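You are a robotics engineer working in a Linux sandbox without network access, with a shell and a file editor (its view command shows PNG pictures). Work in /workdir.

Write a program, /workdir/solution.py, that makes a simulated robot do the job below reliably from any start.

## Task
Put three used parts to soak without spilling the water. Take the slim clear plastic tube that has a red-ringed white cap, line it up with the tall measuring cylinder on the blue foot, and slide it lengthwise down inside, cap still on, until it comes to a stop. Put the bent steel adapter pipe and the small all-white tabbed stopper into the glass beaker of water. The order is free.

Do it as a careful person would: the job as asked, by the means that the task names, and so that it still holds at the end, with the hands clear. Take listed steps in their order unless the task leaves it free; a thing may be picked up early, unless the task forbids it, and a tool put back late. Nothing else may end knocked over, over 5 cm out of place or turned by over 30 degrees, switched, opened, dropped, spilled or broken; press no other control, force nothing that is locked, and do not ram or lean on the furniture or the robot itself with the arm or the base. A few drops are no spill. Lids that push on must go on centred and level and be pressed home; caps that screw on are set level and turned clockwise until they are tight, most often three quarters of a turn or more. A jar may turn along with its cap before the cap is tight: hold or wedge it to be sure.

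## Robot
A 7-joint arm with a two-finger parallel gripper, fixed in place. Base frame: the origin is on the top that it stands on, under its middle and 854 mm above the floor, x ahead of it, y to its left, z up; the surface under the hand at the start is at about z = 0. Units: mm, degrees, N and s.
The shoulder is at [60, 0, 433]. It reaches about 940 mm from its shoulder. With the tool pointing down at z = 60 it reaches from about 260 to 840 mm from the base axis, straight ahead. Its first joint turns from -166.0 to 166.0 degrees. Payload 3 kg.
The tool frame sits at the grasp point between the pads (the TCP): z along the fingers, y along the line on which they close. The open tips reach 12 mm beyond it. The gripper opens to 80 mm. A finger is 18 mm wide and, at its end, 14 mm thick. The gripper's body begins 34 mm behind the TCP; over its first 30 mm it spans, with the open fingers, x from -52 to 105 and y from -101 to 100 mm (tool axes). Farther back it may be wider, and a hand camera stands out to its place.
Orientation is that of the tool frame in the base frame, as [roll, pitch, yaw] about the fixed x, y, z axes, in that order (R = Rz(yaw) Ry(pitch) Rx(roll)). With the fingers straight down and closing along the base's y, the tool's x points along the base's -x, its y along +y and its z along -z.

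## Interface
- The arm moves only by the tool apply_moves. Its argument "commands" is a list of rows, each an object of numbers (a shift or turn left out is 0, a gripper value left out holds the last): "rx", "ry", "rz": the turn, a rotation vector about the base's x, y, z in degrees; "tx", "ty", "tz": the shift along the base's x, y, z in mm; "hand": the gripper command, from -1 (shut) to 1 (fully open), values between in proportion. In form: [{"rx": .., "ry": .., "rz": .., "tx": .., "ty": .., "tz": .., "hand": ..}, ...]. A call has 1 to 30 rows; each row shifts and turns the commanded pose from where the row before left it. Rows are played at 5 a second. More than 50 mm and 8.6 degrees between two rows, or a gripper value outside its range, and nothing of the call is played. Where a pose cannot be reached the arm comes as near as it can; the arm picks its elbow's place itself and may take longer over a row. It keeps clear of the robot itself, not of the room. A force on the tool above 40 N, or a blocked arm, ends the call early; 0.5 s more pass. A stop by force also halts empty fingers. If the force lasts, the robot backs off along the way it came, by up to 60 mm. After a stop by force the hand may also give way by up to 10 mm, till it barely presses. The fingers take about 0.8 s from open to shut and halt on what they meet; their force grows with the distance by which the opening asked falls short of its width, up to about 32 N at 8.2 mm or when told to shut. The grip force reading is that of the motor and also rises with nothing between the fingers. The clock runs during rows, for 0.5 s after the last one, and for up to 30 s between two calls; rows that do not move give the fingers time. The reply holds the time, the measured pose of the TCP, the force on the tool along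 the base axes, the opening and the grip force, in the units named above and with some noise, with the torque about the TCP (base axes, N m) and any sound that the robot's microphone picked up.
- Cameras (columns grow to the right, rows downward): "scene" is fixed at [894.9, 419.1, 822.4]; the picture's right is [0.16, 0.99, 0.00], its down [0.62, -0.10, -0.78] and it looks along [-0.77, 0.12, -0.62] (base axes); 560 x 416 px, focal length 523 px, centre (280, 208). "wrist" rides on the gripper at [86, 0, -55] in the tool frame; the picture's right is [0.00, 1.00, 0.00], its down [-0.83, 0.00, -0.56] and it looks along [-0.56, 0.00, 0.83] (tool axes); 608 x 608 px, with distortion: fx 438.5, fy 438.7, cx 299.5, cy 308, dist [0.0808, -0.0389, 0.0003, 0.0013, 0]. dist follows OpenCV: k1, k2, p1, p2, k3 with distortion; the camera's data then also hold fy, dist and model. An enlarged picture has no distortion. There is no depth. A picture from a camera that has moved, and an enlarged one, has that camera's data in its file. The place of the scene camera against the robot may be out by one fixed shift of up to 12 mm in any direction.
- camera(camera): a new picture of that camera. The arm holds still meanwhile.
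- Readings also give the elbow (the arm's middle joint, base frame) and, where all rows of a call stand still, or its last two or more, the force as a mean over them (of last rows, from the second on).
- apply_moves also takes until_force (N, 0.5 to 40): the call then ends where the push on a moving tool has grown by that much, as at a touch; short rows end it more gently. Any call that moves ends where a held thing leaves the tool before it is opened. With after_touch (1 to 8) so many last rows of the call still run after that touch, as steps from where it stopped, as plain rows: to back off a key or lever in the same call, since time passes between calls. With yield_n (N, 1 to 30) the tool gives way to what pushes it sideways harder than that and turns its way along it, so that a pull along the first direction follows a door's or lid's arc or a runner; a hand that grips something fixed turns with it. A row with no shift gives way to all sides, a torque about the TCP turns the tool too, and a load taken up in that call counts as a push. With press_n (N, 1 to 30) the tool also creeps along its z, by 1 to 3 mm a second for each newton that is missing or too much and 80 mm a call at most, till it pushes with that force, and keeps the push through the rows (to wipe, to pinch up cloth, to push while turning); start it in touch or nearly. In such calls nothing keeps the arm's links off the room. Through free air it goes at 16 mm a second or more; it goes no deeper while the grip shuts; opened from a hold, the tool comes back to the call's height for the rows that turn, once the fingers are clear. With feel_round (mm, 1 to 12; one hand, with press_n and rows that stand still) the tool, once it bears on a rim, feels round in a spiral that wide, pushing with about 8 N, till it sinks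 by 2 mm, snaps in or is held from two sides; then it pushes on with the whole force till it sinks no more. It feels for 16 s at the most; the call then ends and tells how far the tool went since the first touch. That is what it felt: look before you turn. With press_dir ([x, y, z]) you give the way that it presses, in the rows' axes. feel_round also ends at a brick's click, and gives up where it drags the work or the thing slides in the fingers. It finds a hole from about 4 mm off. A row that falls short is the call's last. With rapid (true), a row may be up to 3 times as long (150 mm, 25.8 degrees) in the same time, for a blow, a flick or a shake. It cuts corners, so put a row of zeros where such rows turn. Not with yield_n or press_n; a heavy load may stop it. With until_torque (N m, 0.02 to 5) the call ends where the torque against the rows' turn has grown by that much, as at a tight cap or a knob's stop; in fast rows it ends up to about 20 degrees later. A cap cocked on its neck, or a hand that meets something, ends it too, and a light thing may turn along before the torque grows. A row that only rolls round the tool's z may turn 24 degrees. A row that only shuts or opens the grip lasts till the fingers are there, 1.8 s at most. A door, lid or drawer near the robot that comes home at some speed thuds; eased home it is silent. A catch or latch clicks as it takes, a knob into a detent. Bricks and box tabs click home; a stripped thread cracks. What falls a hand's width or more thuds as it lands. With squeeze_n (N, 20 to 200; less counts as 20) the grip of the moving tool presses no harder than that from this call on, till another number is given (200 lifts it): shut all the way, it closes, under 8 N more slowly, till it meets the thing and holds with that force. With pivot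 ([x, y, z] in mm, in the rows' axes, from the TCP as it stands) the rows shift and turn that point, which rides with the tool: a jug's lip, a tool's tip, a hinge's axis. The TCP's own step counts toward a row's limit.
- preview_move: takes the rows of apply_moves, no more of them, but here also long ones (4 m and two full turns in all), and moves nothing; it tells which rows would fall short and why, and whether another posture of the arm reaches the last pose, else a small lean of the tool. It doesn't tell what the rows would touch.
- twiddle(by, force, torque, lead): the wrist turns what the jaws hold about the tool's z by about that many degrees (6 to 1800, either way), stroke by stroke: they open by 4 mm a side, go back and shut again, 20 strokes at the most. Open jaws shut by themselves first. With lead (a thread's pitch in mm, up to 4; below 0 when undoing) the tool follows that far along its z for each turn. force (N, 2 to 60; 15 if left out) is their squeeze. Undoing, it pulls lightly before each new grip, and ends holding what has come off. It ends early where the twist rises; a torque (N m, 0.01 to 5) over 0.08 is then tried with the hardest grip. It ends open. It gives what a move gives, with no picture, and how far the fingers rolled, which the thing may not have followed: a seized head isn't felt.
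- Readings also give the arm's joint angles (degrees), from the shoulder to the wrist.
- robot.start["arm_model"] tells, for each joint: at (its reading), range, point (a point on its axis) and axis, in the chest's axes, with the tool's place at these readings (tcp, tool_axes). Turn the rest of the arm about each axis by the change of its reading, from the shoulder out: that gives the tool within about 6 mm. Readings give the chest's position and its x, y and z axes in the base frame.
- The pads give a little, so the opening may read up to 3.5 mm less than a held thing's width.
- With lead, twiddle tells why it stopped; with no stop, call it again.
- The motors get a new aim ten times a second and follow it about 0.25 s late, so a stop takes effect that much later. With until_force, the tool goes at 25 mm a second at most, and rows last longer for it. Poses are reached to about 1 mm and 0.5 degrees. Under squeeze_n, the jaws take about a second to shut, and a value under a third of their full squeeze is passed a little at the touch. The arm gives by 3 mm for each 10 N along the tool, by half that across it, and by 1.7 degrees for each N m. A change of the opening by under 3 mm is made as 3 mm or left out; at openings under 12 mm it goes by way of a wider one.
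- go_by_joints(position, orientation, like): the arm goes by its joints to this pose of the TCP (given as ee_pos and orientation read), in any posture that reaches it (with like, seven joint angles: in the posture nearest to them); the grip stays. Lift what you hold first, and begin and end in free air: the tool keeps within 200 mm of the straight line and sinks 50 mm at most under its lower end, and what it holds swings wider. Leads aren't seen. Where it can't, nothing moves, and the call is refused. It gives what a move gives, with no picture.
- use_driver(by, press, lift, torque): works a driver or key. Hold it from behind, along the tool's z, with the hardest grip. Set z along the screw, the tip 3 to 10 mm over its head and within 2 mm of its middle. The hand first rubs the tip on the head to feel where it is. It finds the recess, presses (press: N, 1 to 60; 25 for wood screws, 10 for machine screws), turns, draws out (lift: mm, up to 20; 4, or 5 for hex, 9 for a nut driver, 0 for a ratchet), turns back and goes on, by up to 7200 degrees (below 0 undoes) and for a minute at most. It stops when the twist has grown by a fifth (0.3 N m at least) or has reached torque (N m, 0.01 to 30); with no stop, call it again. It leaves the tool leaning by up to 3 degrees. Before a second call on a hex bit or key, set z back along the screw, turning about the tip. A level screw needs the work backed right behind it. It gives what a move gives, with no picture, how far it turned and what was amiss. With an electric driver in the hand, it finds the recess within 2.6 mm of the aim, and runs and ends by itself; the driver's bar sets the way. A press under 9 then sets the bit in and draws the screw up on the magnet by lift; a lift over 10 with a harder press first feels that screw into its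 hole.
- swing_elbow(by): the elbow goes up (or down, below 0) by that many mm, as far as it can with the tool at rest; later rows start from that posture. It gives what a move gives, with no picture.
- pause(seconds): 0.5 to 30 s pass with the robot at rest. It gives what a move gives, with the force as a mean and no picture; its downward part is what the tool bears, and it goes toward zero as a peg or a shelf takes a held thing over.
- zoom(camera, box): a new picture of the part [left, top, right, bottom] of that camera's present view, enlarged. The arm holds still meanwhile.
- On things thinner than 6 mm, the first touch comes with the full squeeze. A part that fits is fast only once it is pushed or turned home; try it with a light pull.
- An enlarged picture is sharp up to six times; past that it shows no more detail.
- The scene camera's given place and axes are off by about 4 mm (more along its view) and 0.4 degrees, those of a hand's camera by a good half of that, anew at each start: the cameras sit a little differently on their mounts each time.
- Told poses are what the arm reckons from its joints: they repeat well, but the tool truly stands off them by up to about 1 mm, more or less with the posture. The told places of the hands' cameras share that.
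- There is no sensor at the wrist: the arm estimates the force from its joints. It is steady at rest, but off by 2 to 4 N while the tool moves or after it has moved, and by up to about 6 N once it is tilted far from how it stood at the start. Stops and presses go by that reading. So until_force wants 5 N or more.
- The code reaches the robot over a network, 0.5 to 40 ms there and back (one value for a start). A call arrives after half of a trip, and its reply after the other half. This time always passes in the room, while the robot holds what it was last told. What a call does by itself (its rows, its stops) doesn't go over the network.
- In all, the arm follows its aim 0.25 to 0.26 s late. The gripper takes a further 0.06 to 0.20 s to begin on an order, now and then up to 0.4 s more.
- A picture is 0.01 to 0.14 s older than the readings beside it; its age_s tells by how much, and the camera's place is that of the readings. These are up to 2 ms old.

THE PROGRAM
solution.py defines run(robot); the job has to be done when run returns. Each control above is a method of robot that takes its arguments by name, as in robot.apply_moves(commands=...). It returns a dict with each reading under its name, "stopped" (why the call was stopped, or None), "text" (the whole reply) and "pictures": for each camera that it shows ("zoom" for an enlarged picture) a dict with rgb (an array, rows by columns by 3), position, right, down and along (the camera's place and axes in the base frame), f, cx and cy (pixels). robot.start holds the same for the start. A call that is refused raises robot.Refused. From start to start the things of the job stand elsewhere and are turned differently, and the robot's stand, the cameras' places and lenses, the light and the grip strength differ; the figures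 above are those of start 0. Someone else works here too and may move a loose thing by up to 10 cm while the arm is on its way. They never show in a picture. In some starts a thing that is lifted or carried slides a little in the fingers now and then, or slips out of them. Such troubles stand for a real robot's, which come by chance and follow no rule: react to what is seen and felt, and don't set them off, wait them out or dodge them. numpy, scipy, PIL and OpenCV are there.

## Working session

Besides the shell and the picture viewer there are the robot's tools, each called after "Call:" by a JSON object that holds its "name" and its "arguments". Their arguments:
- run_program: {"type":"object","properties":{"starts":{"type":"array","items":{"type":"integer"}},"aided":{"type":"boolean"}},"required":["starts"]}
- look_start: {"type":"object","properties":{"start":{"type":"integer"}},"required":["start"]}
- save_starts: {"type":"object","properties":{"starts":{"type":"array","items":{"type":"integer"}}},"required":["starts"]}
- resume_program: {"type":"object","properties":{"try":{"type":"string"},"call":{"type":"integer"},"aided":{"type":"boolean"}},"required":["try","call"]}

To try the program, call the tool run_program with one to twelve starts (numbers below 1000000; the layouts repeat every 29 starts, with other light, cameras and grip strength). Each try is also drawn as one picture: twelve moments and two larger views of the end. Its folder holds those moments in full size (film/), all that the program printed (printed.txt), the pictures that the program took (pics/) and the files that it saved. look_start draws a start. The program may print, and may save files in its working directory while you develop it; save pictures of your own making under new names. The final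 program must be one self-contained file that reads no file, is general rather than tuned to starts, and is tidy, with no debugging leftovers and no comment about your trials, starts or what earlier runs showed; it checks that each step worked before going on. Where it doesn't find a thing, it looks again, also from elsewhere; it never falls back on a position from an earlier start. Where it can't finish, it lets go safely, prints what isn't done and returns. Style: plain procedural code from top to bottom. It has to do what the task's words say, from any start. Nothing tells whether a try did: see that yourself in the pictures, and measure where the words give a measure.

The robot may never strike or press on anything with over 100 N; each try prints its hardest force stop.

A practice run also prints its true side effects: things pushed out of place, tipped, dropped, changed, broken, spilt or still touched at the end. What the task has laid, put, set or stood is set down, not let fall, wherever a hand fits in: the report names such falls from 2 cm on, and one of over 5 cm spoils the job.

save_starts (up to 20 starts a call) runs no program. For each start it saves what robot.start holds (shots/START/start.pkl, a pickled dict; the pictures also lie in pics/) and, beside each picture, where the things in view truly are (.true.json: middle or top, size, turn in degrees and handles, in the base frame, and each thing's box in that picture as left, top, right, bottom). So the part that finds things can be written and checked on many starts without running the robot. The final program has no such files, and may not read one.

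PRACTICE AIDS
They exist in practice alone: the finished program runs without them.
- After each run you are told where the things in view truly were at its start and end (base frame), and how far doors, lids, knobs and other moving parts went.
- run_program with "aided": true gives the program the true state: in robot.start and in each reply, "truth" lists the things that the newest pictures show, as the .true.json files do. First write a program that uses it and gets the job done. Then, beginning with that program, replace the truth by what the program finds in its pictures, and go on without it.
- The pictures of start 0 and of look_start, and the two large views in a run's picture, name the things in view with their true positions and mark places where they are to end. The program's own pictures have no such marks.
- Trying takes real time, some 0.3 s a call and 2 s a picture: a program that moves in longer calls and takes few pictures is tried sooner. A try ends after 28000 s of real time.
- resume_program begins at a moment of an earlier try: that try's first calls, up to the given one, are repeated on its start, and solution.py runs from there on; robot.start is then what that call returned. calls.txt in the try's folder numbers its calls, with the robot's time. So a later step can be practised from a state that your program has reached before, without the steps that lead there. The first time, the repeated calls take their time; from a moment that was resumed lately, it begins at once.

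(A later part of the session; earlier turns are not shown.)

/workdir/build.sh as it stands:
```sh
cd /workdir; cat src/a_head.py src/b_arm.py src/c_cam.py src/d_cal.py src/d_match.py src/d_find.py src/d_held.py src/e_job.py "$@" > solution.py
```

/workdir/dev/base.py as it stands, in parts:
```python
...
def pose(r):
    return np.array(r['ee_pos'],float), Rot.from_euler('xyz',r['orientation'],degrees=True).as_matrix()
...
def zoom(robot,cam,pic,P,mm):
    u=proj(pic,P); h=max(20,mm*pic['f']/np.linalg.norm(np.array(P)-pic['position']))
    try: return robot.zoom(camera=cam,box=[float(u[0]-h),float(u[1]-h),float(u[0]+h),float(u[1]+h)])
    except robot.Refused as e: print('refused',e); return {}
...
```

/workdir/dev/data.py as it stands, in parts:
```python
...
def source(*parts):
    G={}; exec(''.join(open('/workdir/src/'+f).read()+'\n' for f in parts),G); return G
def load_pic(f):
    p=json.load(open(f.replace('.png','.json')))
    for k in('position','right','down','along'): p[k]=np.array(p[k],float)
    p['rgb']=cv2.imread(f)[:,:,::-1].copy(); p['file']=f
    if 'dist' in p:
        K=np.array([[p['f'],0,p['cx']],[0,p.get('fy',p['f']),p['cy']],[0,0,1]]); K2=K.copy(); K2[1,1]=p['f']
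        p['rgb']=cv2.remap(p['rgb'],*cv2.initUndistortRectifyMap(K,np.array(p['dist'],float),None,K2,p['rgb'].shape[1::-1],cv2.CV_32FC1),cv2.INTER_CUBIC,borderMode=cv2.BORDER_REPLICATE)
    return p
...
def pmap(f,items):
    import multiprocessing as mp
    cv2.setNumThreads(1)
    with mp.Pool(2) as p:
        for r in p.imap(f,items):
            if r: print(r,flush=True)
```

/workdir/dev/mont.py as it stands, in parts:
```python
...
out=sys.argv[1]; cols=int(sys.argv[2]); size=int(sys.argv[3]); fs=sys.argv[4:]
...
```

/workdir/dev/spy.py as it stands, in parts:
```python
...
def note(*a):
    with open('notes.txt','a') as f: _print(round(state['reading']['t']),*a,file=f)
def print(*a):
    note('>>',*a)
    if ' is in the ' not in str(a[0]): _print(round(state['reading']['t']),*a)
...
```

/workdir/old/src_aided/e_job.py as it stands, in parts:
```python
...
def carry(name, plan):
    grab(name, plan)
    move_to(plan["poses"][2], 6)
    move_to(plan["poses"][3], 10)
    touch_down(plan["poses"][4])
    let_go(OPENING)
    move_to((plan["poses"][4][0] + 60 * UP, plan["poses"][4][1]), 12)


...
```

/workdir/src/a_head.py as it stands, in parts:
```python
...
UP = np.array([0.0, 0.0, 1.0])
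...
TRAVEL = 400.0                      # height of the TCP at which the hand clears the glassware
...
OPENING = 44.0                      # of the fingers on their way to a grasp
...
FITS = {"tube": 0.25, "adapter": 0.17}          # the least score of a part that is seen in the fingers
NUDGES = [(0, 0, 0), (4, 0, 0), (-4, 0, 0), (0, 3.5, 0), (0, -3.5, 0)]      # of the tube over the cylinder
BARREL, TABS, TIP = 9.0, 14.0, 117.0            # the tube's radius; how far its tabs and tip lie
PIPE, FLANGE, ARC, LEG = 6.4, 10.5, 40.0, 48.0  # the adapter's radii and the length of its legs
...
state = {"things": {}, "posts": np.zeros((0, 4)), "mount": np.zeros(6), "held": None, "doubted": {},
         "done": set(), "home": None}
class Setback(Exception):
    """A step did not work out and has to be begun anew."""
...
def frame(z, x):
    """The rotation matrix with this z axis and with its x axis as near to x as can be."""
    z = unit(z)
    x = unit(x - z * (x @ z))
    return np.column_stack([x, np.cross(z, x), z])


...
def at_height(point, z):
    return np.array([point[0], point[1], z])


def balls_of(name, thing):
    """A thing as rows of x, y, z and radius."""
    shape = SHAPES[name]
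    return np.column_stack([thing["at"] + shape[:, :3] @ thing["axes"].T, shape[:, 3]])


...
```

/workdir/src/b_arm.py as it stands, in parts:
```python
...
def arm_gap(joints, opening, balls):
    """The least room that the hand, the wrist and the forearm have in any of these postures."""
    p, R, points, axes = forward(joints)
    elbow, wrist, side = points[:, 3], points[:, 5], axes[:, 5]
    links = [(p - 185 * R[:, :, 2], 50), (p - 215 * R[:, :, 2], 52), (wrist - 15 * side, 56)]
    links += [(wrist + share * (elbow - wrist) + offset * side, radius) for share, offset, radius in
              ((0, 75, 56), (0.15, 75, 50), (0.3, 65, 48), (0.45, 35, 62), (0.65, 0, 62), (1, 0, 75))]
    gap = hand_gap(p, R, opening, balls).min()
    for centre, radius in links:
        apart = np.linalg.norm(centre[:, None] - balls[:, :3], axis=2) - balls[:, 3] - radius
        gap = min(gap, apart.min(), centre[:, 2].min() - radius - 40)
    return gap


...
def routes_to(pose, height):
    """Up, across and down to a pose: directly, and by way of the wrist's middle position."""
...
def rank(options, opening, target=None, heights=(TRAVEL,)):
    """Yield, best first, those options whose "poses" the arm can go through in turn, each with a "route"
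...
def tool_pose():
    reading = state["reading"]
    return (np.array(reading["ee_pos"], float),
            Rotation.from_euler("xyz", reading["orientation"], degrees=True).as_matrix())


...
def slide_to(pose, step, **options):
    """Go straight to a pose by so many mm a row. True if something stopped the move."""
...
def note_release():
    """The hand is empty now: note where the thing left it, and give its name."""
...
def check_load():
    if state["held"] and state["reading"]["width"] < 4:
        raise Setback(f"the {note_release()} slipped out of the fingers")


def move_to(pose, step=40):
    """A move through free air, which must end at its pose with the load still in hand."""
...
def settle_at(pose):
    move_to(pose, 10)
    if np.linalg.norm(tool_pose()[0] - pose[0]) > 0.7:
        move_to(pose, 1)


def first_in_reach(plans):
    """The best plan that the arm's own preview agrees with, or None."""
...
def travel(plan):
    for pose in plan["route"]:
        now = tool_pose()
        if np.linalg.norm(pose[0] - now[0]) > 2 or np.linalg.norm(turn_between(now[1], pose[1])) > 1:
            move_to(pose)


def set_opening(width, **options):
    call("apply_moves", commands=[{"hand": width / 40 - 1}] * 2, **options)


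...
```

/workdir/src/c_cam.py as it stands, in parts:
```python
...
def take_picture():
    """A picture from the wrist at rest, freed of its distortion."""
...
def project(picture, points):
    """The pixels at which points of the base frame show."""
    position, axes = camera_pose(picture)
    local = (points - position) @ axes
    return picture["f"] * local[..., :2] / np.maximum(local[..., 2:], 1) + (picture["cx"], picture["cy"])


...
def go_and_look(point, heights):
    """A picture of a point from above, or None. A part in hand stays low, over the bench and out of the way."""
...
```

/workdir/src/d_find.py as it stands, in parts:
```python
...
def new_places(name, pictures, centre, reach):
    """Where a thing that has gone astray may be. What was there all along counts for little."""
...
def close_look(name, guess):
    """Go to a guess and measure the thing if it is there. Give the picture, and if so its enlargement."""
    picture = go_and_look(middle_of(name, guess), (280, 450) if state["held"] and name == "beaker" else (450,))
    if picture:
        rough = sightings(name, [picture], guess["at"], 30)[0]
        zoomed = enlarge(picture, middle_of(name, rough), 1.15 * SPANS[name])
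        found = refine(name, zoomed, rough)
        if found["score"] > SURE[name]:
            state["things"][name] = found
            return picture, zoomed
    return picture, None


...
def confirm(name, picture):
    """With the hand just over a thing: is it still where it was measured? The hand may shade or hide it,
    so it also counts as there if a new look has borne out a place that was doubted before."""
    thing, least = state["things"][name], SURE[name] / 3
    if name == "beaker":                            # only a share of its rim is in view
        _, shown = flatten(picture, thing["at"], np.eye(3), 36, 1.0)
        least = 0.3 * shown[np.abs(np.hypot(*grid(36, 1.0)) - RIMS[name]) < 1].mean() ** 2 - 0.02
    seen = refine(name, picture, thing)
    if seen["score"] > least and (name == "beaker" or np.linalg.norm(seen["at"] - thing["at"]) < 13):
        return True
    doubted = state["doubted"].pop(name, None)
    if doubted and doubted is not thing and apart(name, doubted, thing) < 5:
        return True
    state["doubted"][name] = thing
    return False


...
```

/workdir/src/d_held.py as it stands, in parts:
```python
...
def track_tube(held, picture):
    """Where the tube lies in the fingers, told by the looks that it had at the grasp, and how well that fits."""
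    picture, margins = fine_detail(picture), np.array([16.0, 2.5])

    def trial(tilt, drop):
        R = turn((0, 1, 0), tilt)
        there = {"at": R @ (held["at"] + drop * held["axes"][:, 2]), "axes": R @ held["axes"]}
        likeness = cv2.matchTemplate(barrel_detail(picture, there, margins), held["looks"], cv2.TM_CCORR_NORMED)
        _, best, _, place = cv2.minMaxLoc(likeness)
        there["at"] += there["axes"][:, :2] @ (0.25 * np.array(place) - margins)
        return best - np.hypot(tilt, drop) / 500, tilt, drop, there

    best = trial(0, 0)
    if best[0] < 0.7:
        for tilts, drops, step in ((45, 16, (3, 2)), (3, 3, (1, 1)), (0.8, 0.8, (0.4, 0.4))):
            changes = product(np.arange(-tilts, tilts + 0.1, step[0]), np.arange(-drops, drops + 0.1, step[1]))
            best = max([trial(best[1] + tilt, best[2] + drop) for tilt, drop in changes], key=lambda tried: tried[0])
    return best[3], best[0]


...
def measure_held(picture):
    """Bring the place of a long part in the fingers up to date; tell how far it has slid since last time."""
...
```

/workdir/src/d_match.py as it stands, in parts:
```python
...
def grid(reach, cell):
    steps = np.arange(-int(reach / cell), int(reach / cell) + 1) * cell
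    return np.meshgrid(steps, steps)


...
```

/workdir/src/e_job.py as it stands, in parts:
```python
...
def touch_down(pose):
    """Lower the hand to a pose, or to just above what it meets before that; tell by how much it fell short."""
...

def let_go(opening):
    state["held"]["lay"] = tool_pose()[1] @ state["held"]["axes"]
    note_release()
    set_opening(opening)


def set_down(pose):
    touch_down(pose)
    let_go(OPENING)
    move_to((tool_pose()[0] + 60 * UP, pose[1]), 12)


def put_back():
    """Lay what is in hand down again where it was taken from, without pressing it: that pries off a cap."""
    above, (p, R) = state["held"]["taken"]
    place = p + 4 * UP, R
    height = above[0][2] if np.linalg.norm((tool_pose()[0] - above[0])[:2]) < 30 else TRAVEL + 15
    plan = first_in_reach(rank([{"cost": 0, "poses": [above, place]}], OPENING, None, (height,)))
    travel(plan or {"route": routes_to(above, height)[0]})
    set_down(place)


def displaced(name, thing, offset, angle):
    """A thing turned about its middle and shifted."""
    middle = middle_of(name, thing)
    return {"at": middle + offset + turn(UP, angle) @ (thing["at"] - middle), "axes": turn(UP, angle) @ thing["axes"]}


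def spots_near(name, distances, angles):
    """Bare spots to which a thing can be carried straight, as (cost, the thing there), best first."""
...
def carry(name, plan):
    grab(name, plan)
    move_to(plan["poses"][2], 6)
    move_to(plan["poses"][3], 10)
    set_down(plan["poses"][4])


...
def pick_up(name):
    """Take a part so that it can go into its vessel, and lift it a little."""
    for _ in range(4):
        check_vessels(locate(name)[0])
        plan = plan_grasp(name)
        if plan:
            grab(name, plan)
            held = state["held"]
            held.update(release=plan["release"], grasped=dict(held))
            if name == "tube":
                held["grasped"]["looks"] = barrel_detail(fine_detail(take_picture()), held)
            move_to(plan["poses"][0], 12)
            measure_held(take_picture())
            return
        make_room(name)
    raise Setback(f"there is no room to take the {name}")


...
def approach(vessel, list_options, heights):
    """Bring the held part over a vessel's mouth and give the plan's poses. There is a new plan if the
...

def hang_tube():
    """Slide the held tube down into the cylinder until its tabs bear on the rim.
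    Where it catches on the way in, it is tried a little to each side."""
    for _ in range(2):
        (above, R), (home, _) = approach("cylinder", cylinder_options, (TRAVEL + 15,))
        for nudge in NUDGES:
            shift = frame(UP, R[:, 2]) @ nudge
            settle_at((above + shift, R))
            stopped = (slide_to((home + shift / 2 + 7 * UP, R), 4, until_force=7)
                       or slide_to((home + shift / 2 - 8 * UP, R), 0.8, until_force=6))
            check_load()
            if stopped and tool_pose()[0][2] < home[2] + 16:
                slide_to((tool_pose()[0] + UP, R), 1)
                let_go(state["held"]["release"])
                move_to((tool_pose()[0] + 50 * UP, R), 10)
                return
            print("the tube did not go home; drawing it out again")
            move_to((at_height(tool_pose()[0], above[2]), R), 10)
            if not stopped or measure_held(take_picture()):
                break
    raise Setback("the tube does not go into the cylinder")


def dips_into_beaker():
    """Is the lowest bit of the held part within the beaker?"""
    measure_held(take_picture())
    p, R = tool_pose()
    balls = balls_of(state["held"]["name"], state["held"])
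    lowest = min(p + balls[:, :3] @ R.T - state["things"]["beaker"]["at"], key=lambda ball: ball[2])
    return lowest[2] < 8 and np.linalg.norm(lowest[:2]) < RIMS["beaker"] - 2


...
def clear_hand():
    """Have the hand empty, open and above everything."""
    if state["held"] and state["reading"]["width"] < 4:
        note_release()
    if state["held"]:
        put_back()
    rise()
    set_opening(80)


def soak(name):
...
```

```bash
cd /workdir; echo 152; awk '$1>=325 && $1<=505' runs/037_start152/notes.txt | cut -c1-140; echo 156;  awk '$1>=305 && $1<=420' runs/037_start156/notes.txt | cut -c1-140; echo 145; awk '$1>=67 && $1<=86 || $1>=116 && $1<=131' runs/037_start145/notes.txt | cut -c1-140
```

```text
152
332 fit tube 1.02 [-3.3  4.2] rough 1.07 cam z 135
342 SLID tube [64.  0.  0.] [58.  0. 40.] z 79.3 w 17.5
343 SLID tube [58.  0. 40.] [57.  1. 41.] z 79.2 w 16.3
343 track tube 0.46 slide 74.0 [array([ 0.2, -1.7,  8.2]), array([ 12.3,  -1.7, -60.2])]
343 >> the tube has slid by 74 mm in the fingers
343 plan 1 cost 69 gap 60 end [144. 641. 362.] z [ 0.6   0.16 -0.78] h 351
353 fit cylinder 1.08 [-0.3 -2.1] rough 0.44 cam z 449
353 track tube 0.57 slide 2.4 [array([0.7, 0.1, 8. ]), array([ 0.4, -0.4,  8.6])]
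353 >> ASTRAY after the look cylinder [ 5. 47.  0.]
353 plan 2 cost 6 gap 60 end [195. 646. 269.] z [-0.84  0.23 -0.49] h 415
365 track tube 0.56 slide 1.5 [array([-0.6,  0.1,  7.7]), array([-1. , -0.4,  7.9])]
380 >> the tube did not go home; drawing it out again
383 plan 1 cost 71 gap 20 end [227. 672. 362.] z [-0.5   0.37 -0.78] h 377
393 fit cylinder 0.00 [18.9 18.8] rough 0.28 cam z 450
393 plan 1 cost 57 gap 60 end [223. 626. 362.] z [-0.5   0.37 -0.78] h 362
396 fit cylinder 1.06 [ 1.9 -2.2] rough 0.45 cam z 450
396 >> found the cylinder at another place
396 track tube 0.61 slide 1.3 [array([-1.1, -0. ,  7.8]), array([-1. ,  0.7,  7.8])]
396 plan 2 cost 5 gap 60 end [190. 596. 269.] z [-0.75  0.44 -0.49] h 415
410 track tube 0.61 slide 1.6 [array([-0.1, -0.9,  7.3]), array([-0.7, -0.9,  7.7])]
416 stop [190.7, 596.1, 368.6] [0.4, -0.7, 4.5] 16.3 stopped in row 8: the force on the tool changed by as much a
416 >> the tube did not go home; drawing it out again
418 track tube 0.59 slide 2.6 [array([-0.3, -1.8,  7.8]), array([-0.9, -2. ,  8. ])]
424 stop [187.4, 598.1, 357.7] [0.2, 0.2, 4.7] 16.3 stopped in row 11: the force on the tool changed by as much 
424 >> the tube did not go home; drawing it out again
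426 track tube 0.6 slide 2.0 [array([-0.4, -1.3,  7.3]), array([-1.2, -1.5,  7.9])]
434 stop [193.4, 594.9, 368.8] [2.4, -0.6, 2.7] 16.3 stopped in row 8: the force on the tool changed by as much a
434 >> the tube did not go home; drawing it out again
436 track tube 0.59 slide 1.7 [array([-0.1, -0.6,  7.6]), array([-0.9, -0.8,  7.8])]
441 stop [188.5, 593.3, 368.8] [-0.1, -1.1, 5.3] 16.3 stopped in row 8: the force on the tool changed by as much a
441 >> the tube did not go home; drawing it out again
443 track tube 0.61 slide 1.5 [array([0.6, 0. , 7.6]), array([-0.1, -0.2,  7.7])]
450 stop [192.6, 598.4, 368.8] [-0.4, -0.2, 3.5] 16.3 stopped in row 8: the force on the tool changed by as much a
450 >> the tube did not go home; drawing it out again
452 track tube 0.59 slide 1.7 [array([ 0.5, -1.6,  7. ]), array([-0.3, -1.6,  7.3])]
452 >> the tube does not go into the cylinder
452 plan 2 cost 9 gap 32 end [287. 578.  14.] z [ 0. -0. -1.] h 415
468 SLID tube [57.  1. 41.] [63.  1. 27.] z 46.2 w 16.3
472 SLID tube [63.  1. 27.] [67.  1.  8.] z 17.0 w 16.3
472 stop [286.0, 579.1, 17.0] [0.3, 1.3, 1.7] 16.3 stopped in row 11: the force on the tool changed by as much 
472 SLID tube [67.  1.  8.] [67.  1. 10.] z 18.9 w 16.3
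480 plan 1 cost 57 gap 60 end [282. 562. 357.] z [ 0.51 -0.24 -0.83] h 378
483 fit tube 1.08 [0.1 1.1] rough 0.76 cam z 450
483 plan 2 cost 19 gap 35 end [288. 578.  10.] z [ 0. -0. -1.] h 400
492 fit tube 1.06 [-3.4  4.1] rough 1.08 cam z 134
502 SLID tube [67.  0. -0.] [61.  5. 71.] z 80.4 w 16.7
503 track tube 0.13 slide 42.9 [array([   6.7,   -4.8, -140.5]), array([  16.6,   -7.3, -101.9])]
503 >> the tube has shifted too far in the fingers
503 plan 2 cost 0 gap 33 end [288. 578.  14.] z [ 0. -0. -1.] h 80
156
313 fit tube 1.22 [-0.3  3.6] rough 1.39 cam z 134
325 track tube 0.85 slide 0.0 [array([ 0.2, -0.7,  0.4]), array([ 0.2, -0.7,  0.4])]
325 plan 1 cost 61 gap 32 end [749. 118. 362.] z [ 0.14  0.61 -0.78] h 266
327 SLID tube [65.  0.  2.] [53. -1. 44.] z 170.0 w 16.5
331 SLID tube [53. -1. 44.] [45. -0. 53.] z 265.6 w 17.4
335 SLID tube [45. -0. 53.] [17. -2. 75.] z 361.9 w 16.5
336 fit cylinder 1.44 [ 1.3 -0. ] rough 0.52 cam z 450
336 track tube 0.1 slide 38.5 [array([  58.6,    6. , -139.9]), array([  77.7,    3.8, -109.7])]
336 >> the tube has shifted too far in the fingers
336 plan 2 cost 7 gap 39 end [610.  66.  14.] z [ 0. -0. -1.] h 415
351 SLID tube [17. -3. 74.] [21. -1. 69.] z 118.4 w 16.5
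351 >> stop [616.6, 70.4, 118.4] [0.0, -1.2, 1.9] 16.5 stopped in row 12: the force on the tool passed its limit at
352 >> a move fell short (None)
352 plan 2 cost 1 gap 33 end [610.  66.  14.] z [ 0. -0. -1.] h 99
353 SLID tube [20. -1. 69.] [37. -1. 58.] z 100.9 w 17.1
354 SLID tube [37. -1. 58.] [51. -1. 45.] z 78.2 w 16.8
355 SLID tube [51. -1. 45.] [61. -0. 25.] z 45.3 w 16.5
357 SLID tube [61. -0. 25.] [64. -1. 16.] z 31.5 w 16.5
357 stop [609.8, 65.2, 31.5] [1.3, -2.1, 2.2] 16.5 stopped in row 6: the force on the tool changed by as much a
359 MOVED tube [611.0, 2.0, 16.0] -177.0 -> [611.0, 4.0, 10.0] -180.0 89 apply_moves tool [609.7, 65.6, 34.1]
365 plan 1 cost 58 gap 60 end [608.  53. 357.] z [ 0.01 -0.56 -0.83] h 379
369 fit tube 1.42 [-1.3 -1.5] rough 1.01 cam z 450
369 plan 2 cost 19 gap 37 end [610.  67.  10.] z [ 0. -0. -1.] h 400
378 fit tube 1.26 [-0.8  3.5] rough 1.42 cam z 134
383 stop [610.7, 68.2, 12.0] [0.1, 0.1, -1.4] 44.1 stopped in row 11: the force on the tool changed by as much 
389 track tube 0.84 slide 0.4 [array([ 1.7, -1.1, -0.7]), array([ 1.4, -0.9, -0.7])]
389 plan 1 cost 61 gap 33 end [751. 118. 362.] z [ 0.14  0.61 -0.78] h 266
400 fit cylinder 1.43 [ 1.6 -0.3] rough 0.58 cam z 449
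400 track tube 0.81 slide 2.1 [array([-0.3, -0.8,  0.6]), array([ 1.6, -0.5, -0.2])]
400 plan 2 cost 8 gap 51 end [710. 145. 260.] z [0.5  0.87 0.  ] h 415
415 track tube 0.8 slide 2.6 [array([ 2.7, -0.4, -4.3]), array([ 2.6,  0.1, -1.8])]
145
67 fit stopper 0.88 [ 0.8 -1. ] rough 1.11 cam z 451
67 >> ASTRAY after the look stopper [10. 44.  0.]
67 plan 2 cost 3 gap 60 end [ 14. 646.  12.] z [ 0.53  0.04 -0.85] h 400
75 fit stopper 0.28 [15.2 34.9] rough 1 cam z 174
80 MOVED stopper [6.0, 603.0, 6.0] 8.0 -> [3.0, 602.0, 6.0] 8.0 0 apply_moves tool [14.0, 646.3, 16.2]
80 stop [14.0, 646.3, 16.2] [0.0, 1.7, 1.0] 44.0 stopped in row 11: the force on the tool changed by as much 
85 >> the fingers missed the stopper
116 fit beaker 1.50 [-0.7 -0.7] rough 0.94 cam z 281
116 >> ASTRAY after the look beaker [67. 38.  0.]
116 plan 2 cost 74 gap 59 end [299. 628.  89.] z [ 0.  0. -1.] h 182
124 fit beaker 0.00 [63.8 23.5] rough 1 cam z 182
124 plan 1 cost 37 gap 40 end [251. 614. 193.] z [ 0.43 -0.45 -0.78] h 181
126 SLID stopper [-4.  0.  5.] [-5. -1.  6.] z 170.3 w 18.9
130 fit beaker 0.00 [67.1  1.6] rough 0.0 cam z 281
130 >> searching the bench for the beaker
130 plan 1 cost 8 gap 24 end [-35. 492. 564.] z [ 0.5  -0.05 -0.87] h 482
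```

```bash
cd /workdir; python - <<'EOF'
import glob,re
for f in sorted(glob.glob('runs/0[23]*/notes.txt')):
    if int(f[5:8])<27: continue
    L=open(f).read().split('\n'); 
    i=next((i for i,l in enumerate(L) if 'track tube' in l),None)
    if i is None: continue
    pl=[l for l in L[:i] if ' plan 2 ' in l][-1]; z=re.search(r'z (\[.*?\])',pl).group(1); end=re.search(r'end (\[.*?\])',pl).group(1)
    sl=[l.split('SLID tube')[1] for l in L if 'SLID tube' in l]
    print(f[5:-10].replace('_start',':'),z.split()[-1],L[i].split('track tube')[1][:16],len(sl),sl[0] if sl else '')
EOF
```

```text
027:112 -1.]  0.89 slide 0.2  1  [64.  1. -1.] [63.  1.  0.] z 415.7 w 16.5
027:12 -1.]  0.81 slide 0.7  0 
027:13 -0.87]  0.72 slide 0.3  0 
027:15 -0.87]  0.77 slide 0.4  0 
027:17 -0.87]  0.72 slide 0.4  0 
027:28 -0.97]  0.87 slide 0.0  0 
030:15 -0.87]  0.8 slide 0.6 [ 0 
030:17 -0.87]  0.8 slide 0.4 [ 0 
030:22 -0.87]  0.9 slide 0.3 [ 0 
032:116 -1.]  0.41 slide 63.6 30  [65.  0.  0.] [56. -0. 36.] z 79.5 w 16.8
032:117 -0.87]  0.84 slide 0.3  0 
032:118 -0.87]  0.78 slide 0.3  0 
032:119 -0.87]  0.84 slide 0.4  0 
032:120 -1.]  0.86 slide 1.3  0 
032:121 -0.87]  0.42 slide 72.6 3  [58.  1. 38.] [24.  2. 74.] z 82.3 w 16.4
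032:122 -1.]  0.86 slide 0.6  0 
032:123 -1.]  0.82 slide 0.3  0 
032:124 -0.87]  0.8 slide 0.4 [ 0 
032:125 -1.]  0.93 slide 0.8  0 
032:126 -0.87]  0.9 slide 0.4 [ 0 
032:127 -0.87]  0.85 slide 0.3  0 
036:116 -1.]  0.55 slide 47.7 1  [66. -0. -1.] [62.  0. 28.] z 79.7 w 16.5
036:122 -1.]  0.82 slide 0.3  0 
036:124 -0.87]  0.82 slide 0.4  0 
036:130 -0.87]  0.53 slide 56.6 1  [57.  0. 37.] [35. -1. 64.] z 81.7 w 16.4
036:132 -1.]  0.74 slide 0.6  0 
036:134 -1.]  0.53 slide 48.7 1  [66.  0.  0.] [62.  0. 33.] z 79.2 w 16.0
036:135 -0.97]  0.6 slide 61.7  1  [64. -0. 20.] [49.  0. 55.] z 81.4 w 16.3
036:136 -0.87]  0.84 slide 0.3  0 
036:137 -0.87]  0.82 slide 0.3  0 
036:139 -0.87]  0.76 slide 0.0  0 
036:140 -0.87]  0.84 slide 0.0  0 
036:142 -0.87]  0.87 slide 0.0  0 
037:143 -0.97]  0.81 slide 0.5  0 
037:145 -1.]  0.78 slide 0.3  0 
037:147 -0.87]  0.74 slide 0.4  0 
037:152 -1.]  0.46 slide 74.0 9  [64.  0.  0.] [58.  0. 40.] z 79.3 w 17.5
037:156 -1.]  0.85 slide 0.0  8  [65.  0.  2.] [53. -1. 44.] z 170.0 w 16.5
```

```bash
cd /workdir; cat > dev/e_tube.py <<'EOF'
import sys,re; sys.path.insert(0,'/workdir/dev')
from data import *
G=source('a_head.py','b_arm.py','c_cam.py','d_cal.py','d_match.py','d_find.py','d_held.py','e_job.py'); st=G['state']; UP=G['UP']
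def cases(d):
    L=open(d+'/notes.txt').read().split('\n')
    mount=np.array(re.findall(r'\[([^\[\]]*)\]$',[l for l in L if 'chart' in l][0].strip())[0].split(),float)
    cams=[(float(l.split()[1]),l.split()[-1]) for l in open(d+'/calls.txt') if l.split()[-1] in('camera','zoom')]
    fs=[f for f in sorted(glob.glob(d+'/pics/*.png')) if '/000_' not in f]; assert len(fs)==len(cams)
    s0=load_pic(d+'/pics/000_wrist.png')
    i=next(i for i,l in enumerate(L) if 'track tube' in l); t=float(L[i].split()[0])
    W=[(tt,f) for (tt,k),f in zip(cams,fs) if k=='camera']
    j=int(np.argmin([abs(tt-t) for tt,_ in W])); out=[]
    for l in L[i:]:
        if ' plan 2 ' in l and float(re.search(r'end \[(.*?)\]',l).group(1).split()[2])<30: break
        if 'track tube' in l:
            k=int(np.argmin([abs(tt-float(l.split()[0])) for tt,_ in W]))
            out.append((W[k][1],np.array(re.findall(r'array\(\[(.*?)\]',l)[0].split(','),float),float(l.split()[3])))
    return mount,W[j-1][1],out
def pic(f):
    p=load_pic(f); A=G['camera_axes'](p); c=np.array([[0,-.83,-.56],[1,0,0],[0,-.56,.83]]); c=Rotation.from_matrix(c).as_matrix()
    R=A@c.T; p['tool']=(p['position']-R@[86,0,-55],R); p['width']=16.5; return p
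def held_of(g):
    p,R=g['tool']; way=G['unit'](R[:,0]*(1,1,0)); lean=np.arcsin(R[:,2]@way)
    at=G['at_height'](p+(12*np.sin(lean)+9*np.cos(lean)-9.5)*way,9)
    h={'at':R.T@(at-p),'axes':R.T@G['frame'](UP,way)}; h['looks']=G['barrel_detail'](G['fine_detail'](g),h); return h
if __name__=='__main__':
  ims=[]
  for d in sys.argv[1:]:
    d='/workdir/runs/'+d; st['mount'],gf,C=cases(d); h=held_of(pic(gf)); print(d[-12:]); ims+=[gf,C[0][0] if 'start156' not in d else C[1][0]]
    for f,e,s in C[:3]:
        t0=time.time(); th,sc=G['track_tube'](h,pic(f)); print('  was',s,e,'now',round(sc,2),'ring',th['at'].round(1),'theta',np.degrees(np.arctan2(th['axes'][2,0],th['axes'][0,0])).round(1),'p105',(th['at']+105*th['axes'][:,0]).round(1),round(time.time()-t0,1))
  os.system('python /workdir/dev/mont.py /tmp/m.png 4 320 '+' '.join(ims[-8:]))
EOF
python dev/e_tube.py 036_start116 036_start134 032_start121 036_start130 036_start135 037_start152 037_start156
```

```text
036_start116
  was 0.55 [ 0.1 -0.7 -0.7] now 0.53 ring [ 0.1 -0.2  3.7] theta 20.5 p105 [98.5 -0.3 40.4] 3.4
  was 0.58 [ 0.2 -1.9  0.3] now 0.6 ring [ 1.  -0.3  0.5] theta 23.5 p105 [97.4 -0.3 42.3] 3.3
  was 0.59 [0.3 0.7 1.4] now 0.64 ring [ 0.3 -0.2  3.1] theta 21.1 p105 [98.3 -0.3 40.8] 3.6
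036_start134
  was 0.53 [-0.5 -0.6  1.5] now 0.53 ring [-1.3  0.4 14.2] theta 17.7 p105 [98.7  0.4 46. ] 3.5
  was 0.56 [ 0.4 -0.4  1.8] now 0.57 ring [-1.3  0.4 14.2] theta 17.7 p105 [98.7  0.4 46. ] 3.5
  was 0.55 [-0.3 -1.   2.9] now 0.57 ring [-1.3  0.4 14.2] theta 17.7 p105 [98.7  0.4 46. ] 3.2
032_start121
  was 0.42 [ 1.4 -3.7 -3.3] now 0.41 ring [2.2 0.5 6.2] theta 65.9 p105 [ 45.    0.4 102.1] 3.1
036_start130
  was 0.53 [-0.1 -0.4  1.8] now 0.53 ring [-2.3 -0.5 12.9] theta 53.8 p105 [59.7 -0.4 97.6] 3.1
  was 0.56 [ 0.7 -0.1  3. ] now 0.56 ring [-2.3 -0.5 12.9] theta 53.8 p105 [59.7 -0.4 97.6] 3.2
  was 0.53 [0.  0.8 2.5] now 0.54 ring [-2.3 -0.5 12.9] theta 53.8 p105 [59.7 -0.4 97.6] 3.2
036_start135
  was 0.6 [-0.2  0.   1.7] now 0.63 ring [ 0.6  0.3 12.1] theta 41.7 p105 [79.   0.4 81.9] 3.2
  was 0.56 [0.2 2.1 1.5] now 0.58 ring [-0.3  0.3 13.7] theta 40.7 p105 [79.3  0.4 82.2] 3.1
  was 0.58 [ 0.3 -1.   1.4] now 0.61 ring [ 0.6  0.3 12.1] theta 41.7 p105 [79.   0.4 81.9] 3.0
037_start152
  was 0.46 [ 0.2 -1.7  8.2] now 0.46 ring [ 0.9 -0.2 17.1] theta 28.7 p105 [92.9 -0.2 67.5] 3.1
  was 0.57 [0.7 0.1 8. ] now 0.56 ring [ 0.6  0.  17.9] theta 28.1 p105 [93.2  0.  67.4] 3.3
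  was 0.56 [-0.6  0.1  7.7] now 0.56 ring [ 0.6  0.  17.9] theta 28.1 p105 [93.2  0.  67.4] 3.4
037_start156
  was 0.85 [ 0.2 -0.7  0.4] now 0.9 ring [-0.6  0.   3. ] theta -0.3 p105 [104.4   0.    2.4] 0.1
  was 0.1 [  58.6    6.  -139.9] now 0.1 ring [-13.2   2.3   7.3] theta -18.7 p105 [ 86.2   2.3 -26.5] 3.4
```

View /tmp/m.png

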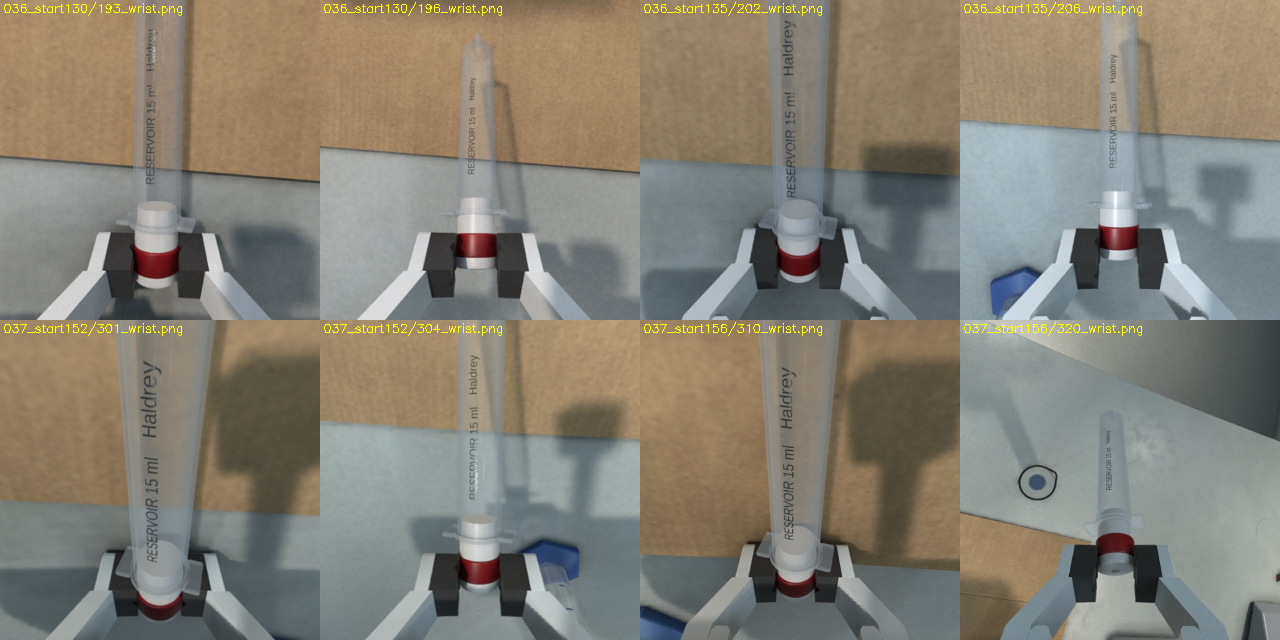

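```bash
cd /workdir; python - <<'EOF'
p='src/d_held.py'; s=open(p).read()
s=s.replace('''    best = trial(0, 0)
    if best[0] < 0.7:
        for tilts, drops, step in ((45, 16, (3, 2)), (3, 3, (1, 1)), (0.8, 0.8, (0.4, 0.4))):
            changes = product(np.arange(-tilts, tilts + 0.1, step[0]), np.arange(-drops, drops + 0.1, step[1]))
            best = max([trial(best[1] + tilt, best[2] + drop) for tilt, drop in changes], key=lambda tried: tried[0])
''','''    best = trial(0, 0)
    if best[0] < 0.7:
        for changes in (product(range(-96, 31, 3), range(-16, 17, 2)), product(range(-3, 4), repeat=2),
                        product(np.linspace(-0.8, 0.8, 5), repeat=2)):
            best = max([trial(best[1] + tilt, best[2] + drop) for tilt, drop in changes], key=lambda tried: tried[0])
''')
s=s.replace("return best - np.hypot(tilt, drop) / 500, tilt, drop, there","return best - np.hypot(tilt / 2, drop) / 500, tilt, drop, there")
open(p,'w').write(s)

p='src/a_head.py'; s=open(p).read()
s=s.replace('''NUDGES = [(0, 0, 0), (4, 0, 0), (-4, 0, 0), (0, 3.5, 0), (0, -3.5, 0)]      # of the tube over the cylinder
''','')
open(p,'w').write(s)

p='src/b_arm.py'; s=open(p).read()
s=s.replace('''    if state["held"]:
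        for ball in balls_of(state["held"]["name"], state["held"]):
            apart = np.linalg.norm(local - ball[:3], axis=2) - ball[3] - balls[near, 3]
            gap = np.minimum(gap, apart.min(1, initial=60))
    return gap
''','''    held = state["held"]
    if held:
        load = [(ball[:3], ball[3]) for ball in balls_of(held["name"], held)]
        if held["name"] == "tube":                  # it may swing down at any time
            load += [(held["at"] - depth * rotations[:, None, 2], 5) for depth in (40, 80, TIP)]
        for centre, radius in load:
            room = np.linalg.norm(local - centre, axis=2) - radius - balls[near, 3]
            gap = np.minimum(gap, room.min(1, initial=60))
    return gap
''')
s=s.replace('''        apart = np.linalg.norm(centre[:, None] - balls[:, :3], axis=2) - balls[:, 3] - radius
        gap = min(gap, apart.min(),''','''        room = np.linalg.norm(centre[:, None] - balls[:, :3], axis=2) - balls[:, 3] - radius
        gap = min(gap, room.min(),''')
open(p,'w').write(s)

p='src/d_find.py'; s=open(p).read()
s=s.replace('''    if picture:
        yield from new_places(name, [picture], state["things"][name]["at"], 240)
''','''    last = state["things"][name]["at"]
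    if picture:
        yield from new_places(name, [picture], last, 240)
    picture = go_and_look(last, (560,))
    if picture:
        yield from new_places(name, [picture], last, 240)
''')
s=s.replace('''    if seen["score"] > least and (name == "beaker" or np.linalg.norm(seen["at"] - thing["at"]) < 13):''',
'''    if seen["score"] > least and np.linalg.norm(seen["at"] - thing["at"]) < {"beaker": 15, "tube": 13}.get(name, 7):''')
open(p,'w').write(s)

p='src/e_job.py'; s=open(p).read()
a=s.index('def hang_tube'); b=s.index('def dips_into_beaker')
s=s[:a]+'''def hang_tube():
    """Slide the held tube down into the cylinder until its tabs bear on the rim. If it catches on the way in,
    it is tried where the mouth is likeliest to be: further off if its tip caught than if its shoulder did."""
    aside, ahead = (offsets.ravel() for offsets in grid(14, 1.0))
    distances = np.hypot(aside[:, None] - aside, ahead[:, None] - ahead)
    for _ in range(2):
        (above, R), (home, _) = approach("cylinder", cylinder_options, (TRAVEL + 15,))
        chance = np.exp(-(aside / 4) ** 2 - (ahead / 7) ** 2)
        for _ in range(6):
            best = ((distances < 3.3) @ chance).argmax()
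            shift = frame(UP, R[:, 1]) @ (aside[best], ahead[best], 0)
            settle_at((above + shift, R))
            stopped = (slide_to((home + shift / 2 + 7 * UP, R), 4, until_force=7)
                       or slide_to((home + shift / 2 - 8 * UP, R), 0.8, until_force=6))
            check_load()
            short = tool_pose()[0][2] - home[2]
            if stopped and short < 16:
                slide_to((tool_pose()[0] + UP, R), 1)
                let_go(state["held"]["release"])
                move_to((tool_pose()[0] + 50 * UP, R), 10)
                return
            print("the tube did not go home; drawing it out again")
            move_to((at_height(tool_pose()[0], above[2]), R), 10)
            if not stopped or measure_held(take_picture()):
                break
            fitting = (distances[best] > 10) == (short > TIP - TABS - 8)
            chance *= np.where(distances[best] < 3.3, 0.01, np.where(fitting, 1, 0.03))
    raise Setback("the tube does not go into the cylinder")


'''+s[b:]
a=s.index('def put_back'); b=s.index('def displaced')
s=s[:a]+'''def put_back():
    """Lay what is in hand down again where it was taken from. The tube may hang askew, so it is drawn
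    backwards as it sinks; it is let go of just over the bench, as pressing it down pries off its cap."""
    held = state["held"]
    above, (p, R) = held["taken"]
    place = (p + 3 * UP, R)
    if held["name"] == "tube":
        above, place = (p + 140 * UP + 45 * held["lay"][:, 0], R), (p + 13 * UP, R)
    height = above[0][2] if np.linalg.norm((tool_pose()[0] - above[0])[:2]) < 60 else TRAVEL + 15
    plan = first_in_reach(rank([{"cost": 0, "poses": [above, place]}], OPENING, None, (height,)))
    travel(plan or {"route": routes_to(above, height)[0]})
    slide_to(place, 4, until_force=20)
    let_go(OPENING)
    move_to((tool_pose()[0] + 60 * UP, R), 12)


'''+s[b:]
s=s.replace('''def set_down(pose):
    touch_down(pose)
    let_go(OPENING)
    move_to((tool_pose()[0] + 60 * UP, pose[1]), 12)


''','')
s=s.replace('''    set_down(plan["poses"][4])
''','''    touch_down(plan["poses"][4])
    let_go(OPENING, 60)
''')
s=s.replace('''def let_go(opening):
    state["held"]["lay"] = tool_pose()[1] @ state["held"]["axes"]
    note_release()
    set_opening(opening)
''','''def let_go(opening, lift):
    """Open the fingers this far, and lift the hand clear."""
    p, R = tool_pose()
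    state["held"]["lay"] = R @ state["held"]["axes"]
    note_release()
    set_opening(opening)
    move_to((p + lift * UP, R), 9)
''')
s=s.replace('''    let_go(OPENING)
    move_to((tool_pose()[0] + 60 * UP, R), 12)
''','''    let_go(OPENING, 60)
''')
s=s.replace('''                let_go(state["held"]["release"])
                move_to((tool_pose()[0] + 50 * UP, R), 10)
''','''                let_go(state["held"]["release"], 50)
''')
s=s.replace('''            let_go(state["held"]["release"])
            move_to(above, 8)
''','''            let_go(state["held"]["release"], above[0][2] - inside[0][2])
''')
open(p,'w').write(s)
EOF
grep -n "let_go\|set_down" src/e_job.py; python dev/e_tube.py 036_start116 036_start134 032_start121 036_start130 037_start152 037_start156 | cut -c1-140; python - <<'EOF'
import numpy as np
g=np.arange(-14,15.); aside,ahead=(a.ravel() for a in np.meshgrid(g,g)); D=np.hypot(aside[:,None]-aside,ahead[:,None]-ahead)
for e in [(0,4),(0,-5),(0,7),(0,-8),(0,11),(0,-11),(2,-12),(4,0),(-4,0),(4,4),(-4,-6),(5,8)]:
    ch=np.exp(-(aside/4)**2-(ahead/7)**2); path=[]
    for k in range(10):
        b=((D<3.3)@ch).argmax(); d=np.hypot(aside[b]-e[0],ahead[b]-e[1]); path.append((int(aside[b]),int(ahead[b])))
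        if d<3.3: break
        ch*=np.where(D[b]<3.3,.01,np.where((D[b]>10)==(d>10),1,.03))
    print(e,len(path),path)
EOF
```

```text
96:def let_go(opening, lift):
117:    let_go(OPENING, 60)
159:    let_go(OPENING, 60)
321:                let_go(state["held"]["release"], 50)
348:            let_go(state["held"]["release"], above[0][2] - inside[0][2])
036_start116
  was 0.55 [ 0.1 -0.7 -0.7] now 0.55 ring [ 0.1 -0.2  3.7] theta 20.5 p105 [98.5 -0.3 40.4] 4.6
  was 0.58 [ 0.2 -1.9  0.3] now 0.62 ring [ 1.  -0.3  0.5] theta 23.5 p105 [97.4 -0.3 42.3] 4.5
  was 0.59 [0.3 0.7 1.4] now 0.66 ring [ 0.3 -0.2  3.1] theta 21.1 p105 [98.3 -0.3 40.8] 4.5
036_start134
  was 0.53 [-0.5 -0.6  1.5] now 0.54 ring [-1.3  0.4 14.2] theta 17.7 p105 [98.7  0.4 46. ] 4.7
  was 0.56 [ 0.4 -0.4  1.8] now 0.58 ring [-1.3  0.4 14.2] theta 17.7 p105 [98.7  0.4 46. ] 4.4
  was 0.55 [-0.3 -1.   2.9] now 0.59 ring [-1.3  0.4 14.2] theta 17.7 p105 [98.7  0.4 46. ] 4.6
032_start121
  was 0.42 [ 1.4 -3.7 -3.3] now 0.45 ring [2.2 0.5 6.2] theta 65.9 p105 [ 45.    0.4 102.1] 4.5
036_start130
  was 0.53 [-0.1 -0.4  1.8] now 0.55 ring [-2.3 -0.5 12.9] theta 53.8 p105 [59.7 -0.4 97.6] 4.6
  was 0.56 [ 0.7 -0.1  3. ] now 0.58 ring [-2.3 -0.5 12.9] theta 53.8 p105 [59.7 -0.4 97.6] 4.9
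  was 0.53 [0.  0.8 2.5] now 0.56 ring [-2.3 -0.5 12.9] theta 53.8 p105 [59.7 -0.4 97.6] 4.9
037_start152
  was 0.46 [ 0.2 -1.7  8.2] now 0.47 ring [ 1.3 -0.2 16. ] theta 29.3 p105 [92.8 -0.2 67.4] 5.0
  was 0.57 [0.7 0.1 8. ] now 0.58 ring [ 0.6  0.  17.9] theta 28.1 p105 [93.2  0.  67.4] 4.8
  was 0.56 [-0.6  0.1  7.7] now 0.58 ring [ 0.6  0.  17.9] theta 28.1 p105 [93.2  0.  67.4] 4.6
037_start156
  was 0.85 [ 0.2 -0.7  0.4] now 0.9 ring [-0.6  0.   3. ] theta -0.3 p105 [104.4   0.    2.4] 0.1
  was 0.1 [  58.6    6.  -139.9] now 0.12 ring [-13.2   2.3   7.3] theta -18.7 p105 [ 86.2   2.3 -26.5] 4.6
(0, 4) 2 [(0, 0), (0, 5)]
(0, -5) 3 [(0, 0), (0, 5), (0, -3)]
(0, 7) 2 [(0, 0), (0, 5)]
(0, -8) 3 [(0, 0), (0, 5), (0, -7)]
(0, 11) 3 [(0, 0), (0, -11), (0, 11)]
(0, -11) 2 [(0, 0), (0, -11)]
(2, -12) 2 [(0, 0), (0, -11)]
(4, 0) 5 [(0, 0), (0, 5), (0, -3), (-5, 1), (3, 0)]
(-4, 0) 4 [(0, 0), (0, 5), (0, -3), (-5, 1)]
(4, 4) 7 [(0, 0), (0, 5), (0, -3), (-5, 1), (3, 0), (-3, -4), (3, 5)]
(-4, -6) 4 [(0, 0), (0, 5), (0, -7), (-4, -6)]
(5, 8) 6 [(0, 0), (0, 5), (0, -3), (0, 8), (-5, 6), (6, 5)]
```

```bash
cd /workdir; cat > dev/e_tube2.py <<'EOF'
import sys; sys.path.insert(0,'/workdir/dev')
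from e_tube import *
from itertools import product
turn=G['turn']; project=G['project']
CELL=.4
def strip(picture,at,axes,margins=(0,0),U=(26,90)):
    u,v=np.meshgrid(np.arange(U[0]-margins[0],U[1]+margins[0]+.01,CELL),np.arange(-6-margins[1],6+margins[1]+.01,CELL))
    pts=at+np.dstack([u,v,np.sqrt(np.maximum(81-v**2,49))])@axes.T
    g=cv2.remap(picture['grey'],project(picture,pts).astype(np.float32),None,cv2.INTER_LINEAR,borderMode=cv2.BORDER_REPLICATE)
    g=cv2.GaussianBlur(g,(0,0),S1)
    ink=np.minimum(cv2.morphologyEx(g,cv2.MORPH_BLACKHAT,np.ones((11,11),np.uint8)),.3)
    return ink-cv2.GaussianBlur(ink,(0,0),S2)
def grey(p): return dict(p,grey=np.log(cv2.GaussianBlur(p['rgb'][:,:,1].astype(np.float32),(0,0),.7)+10))
def track(h,looks,picture):
    picture=grey(picture); margins=np.array([16.,2.4]); p,R0=picture['tool']
    def trial(tilt,drop):
        R=turn((0,1,0),tilt); at=R@(h['at']+drop*h['axes'][:,2]); axes=R@h['axes']
        _,best,_,place=cv2.minMaxLoc(cv2.matchTemplate(strip(picture,p+R0@at,R0@axes,margins),looks,cv2.TM_CCORR_NORMED))
        return best-np.hypot(tilt/2,drop)/500,tilt,drop,{'at':at+axes[:,:2]@(CELL*np.array(place)-margins),'axes':axes}
    best=trial(0,0)
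    for ch in (product(range(-96,31,3),range(-16,17,2)),product(range(-3,4),repeat=2),product(np.linspace(-.8,.8,5),repeat=2)):
        best=max([trial(best[1]+a,best[2]+b) for a,b in ch],key=lambda t:t[0])
    return best[3],best[0]
S1,S2=map(float,sys.argv[1:3])
def job(d):
    d='/workdir/runs/'+d; st['mount'],gf,C=cases(d); g=pic(gf); h=held_of(g); p,R=g['tool']
    z=pic([f for f in sorted(glob.glob(d+'/pics/*zoom.png')) if f<gf][-1]); z['width']=80
    ov=G['open_view']; G['open_view']=lambda pic: np.pad(np.full(np.array(pic['rgb'].shape[:2])-28,255,np.uint8),14)
    th=G['refine']('tube',z,{'at':p+R@h['at'],'axes':R@h['axes']}); G['open_view']=ov
    T={'far':strip(grey(z),th['at'],th['axes']),'near':strip(grey(g),p+R@h['at'],R@h['axes'])}
    out=d[-12:]
    for f,e,s in C[:2]:
        old,_=G['track_tube'](h,pic(f)); truth=old['at']+105*old['axes'][:,0]-e
        perp=lambda t:(t['at']+105*t['axes'][:,0]-truth)@t['axes'][:,1:]
        out+=f'\n   old {s} {perp(old).round(1)}'
        for k,looks in T.items():
            t,sc=track(h,looks,pic(f)); out+=f" | {k} {sc:.2f} {perp(t).round(1)} ring {t['at'][::2].round(1)} th {np.degrees(np.arctan2(t['axes'][2,0],t['axes'][0,0])):.0f}"
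    return out
pmap(job,sys.argv[3:])
EOF
python dev/e_tube2.py 1.0 5 036_start116 036_start134 032_start121 036_start130 036_start135 037_start152 037_start156 036_start142 036_start139 036_start122
```

```text
036_start116
   old 0.55 [0.7 0.7] | far 0.76 [ 0.5 -4.1] ring [2.7 1.3] th 25 | near 0.79 [ 0.9 -1.6] ring [ 0.8 -0.3] th 24
   old 0.58 [ 1.9 -0.2] | far 0.77 [ 1.3 -2.4] ring [2.5 1.6] th 24 | near 0.78 [1.6 2.6] ring [0.2 2.2] th 21
036_start134
   old 0.53 [ 0.6 -1.6] | far 0.80 [0.7 1.2] ring [ 0.7 12.3] th 17 | near 0.79 [ 0.7 -1.7] ring [-1.4 12.7] th 18
   old 0.56 [ 0.4 -1.6] | far 0.82 [0.1 1.9] ring [ 0.8 12.3] th 17 | near 0.78 [ 0.5 -2.4] ring [-1.5 12.7] th 19
032_start121
   old 0.42 [3.7 2.6] | far 0.70 [  6.5 -76.6] ring [ 3.8 23.8] th 122 | near 0.60 [3.4 1.6] ring [-0.5  9. ] th 65
036_start130
   old 0.53 [ 0.4 -1.1] | far 0.72 [0.7 4.9] ring [2.8 1.8] th 56 | near 0.71 [ 0.3 -1.5] ring [-0.8 11.1] th 55
   old 0.56 [ 0.1 -1.2] | far 0.77 [0.8 3.5] ring [-4.9 13.4] th 50 | near 0.77 [ 0.  -0.4] ring [-1.8 12.1] th 54
036_start135
   old 0.6 [ 0.  -1.4] | far 0.77 [-0.1  1.6] ring [3.  6.6] th 43 | near 0.77 [-0.1 -1.7] ring [2.4 8.2] th 44
   old 0.56 [-2.1 -1. ] | far 0.75 [-2.3  3.3] ring [ 0.1 11.7] th 39 | near 0.79 [-2.3 -0.1] ring [-1.1 14.2] th 40
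037_start152
   old 0.46 [ 1.7 -7.1] | far 0.60 [1.1 3.1] ring [4.4 1. ] th 32 | near 0.71 [ 1.9 -6.5] ring [ 0.5 16.2] th 29
   old 0.57 [-0.1 -6.7] | far 0.73 [-0.5  4.2] ring [3.3 3.6] th 30 | near 0.84 [-0.1 -6.3] ring [ 0.5 16.2] th 29
037_start156
   old 0.85 [ 0.7 -0.4] | far 0.90 [-0.1 -2.1] ring [-0.1  5.4] th -1 | near 0.92 [ 0.7 -0.4] ring [-0.6  3. ] th -0
   old 0.1 [ -6.1 113.6] | far 0.60 [-1.8  0.4] ring [-1.1 16.5] th 73 | near 0.62 [ -6.2 123.7] ring [-18.5  -1.4] th -23
036_start142
   old 0.87 [-0.8 -0.3] | far 0.73 [-0. -1.] ring [5.1 3.8] th 31 | near 0.79 [-0.8 -0.7] ring [2.8 3.7] th 30
   old 0.7 [-1.2  0.3] | far 0.77 [-0.8 -0.7] ring [4.6 5.5] th 30 | near 0.69 [-1.6 -0.8] ring [2.8 3.8] th 31
036_start139
   old 0.76 [ 1.8 -0.9] | far 0.76 [ 0.6 -0.8] ring [4.3 0.5] th 32 | near 0.83 [ 1.8 -0.9] ring [2.1 4.8] th 30
   old 0.72 [ 0.4 -0.1] | far 0.78 [-0.8  1.5] ring [3.3 2.8] th 30 | near 0.76 [ 0.4 -0.9] ring [2.1 4.9] th 30
036_start122
   old 0.82 [0.2 1. ] | far 0.79 [-0.2  1.3] ring [ 2.5 -3.7] th 2 | near 0.92 [0.2 1. ] ring [-0.5  0.2] th 0
   old 0.72 [-0.   0.4] | far 0.72 [-0.6 -2. ] ring [ 1.9 -4.7] th 4 | near 0.84 [-0.3  0.4] ring [-0.5  0.2] th 0
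```

```bash
cd /workdir; cat > dev/force.py <<'EOF'

ONCE=[]
_mh=measure_held
def measure_held(p):
    s=_mh(p); n=state['held']['name']
    if n=='tube' and s>30 and not ONCE:
        ONCE.append(1); raise Setback('forced put-back')
    return s
_co=cylinder_options; ERR=[]
def cylinder_options():
    if not ERR: ERR.append(np.random.default_rng(int(state['things']['cylinder']['at'][0])).choice([-11,-7,7,11]))
    out=_co()
    for o in out:
        R=o['poses'][0][1]; e=frame(UP,R[:,1])@(0,ERR[0],0); o['poses']=[(p+e,R) for p,R in o['poses']]
    note('forced error',ERR); return out
VESSELS={"tube":"cylinder"}
EOF
bash build.sh dev/spy.py dev/force.py; python -c "import solution"
```

```text
(no output)
```

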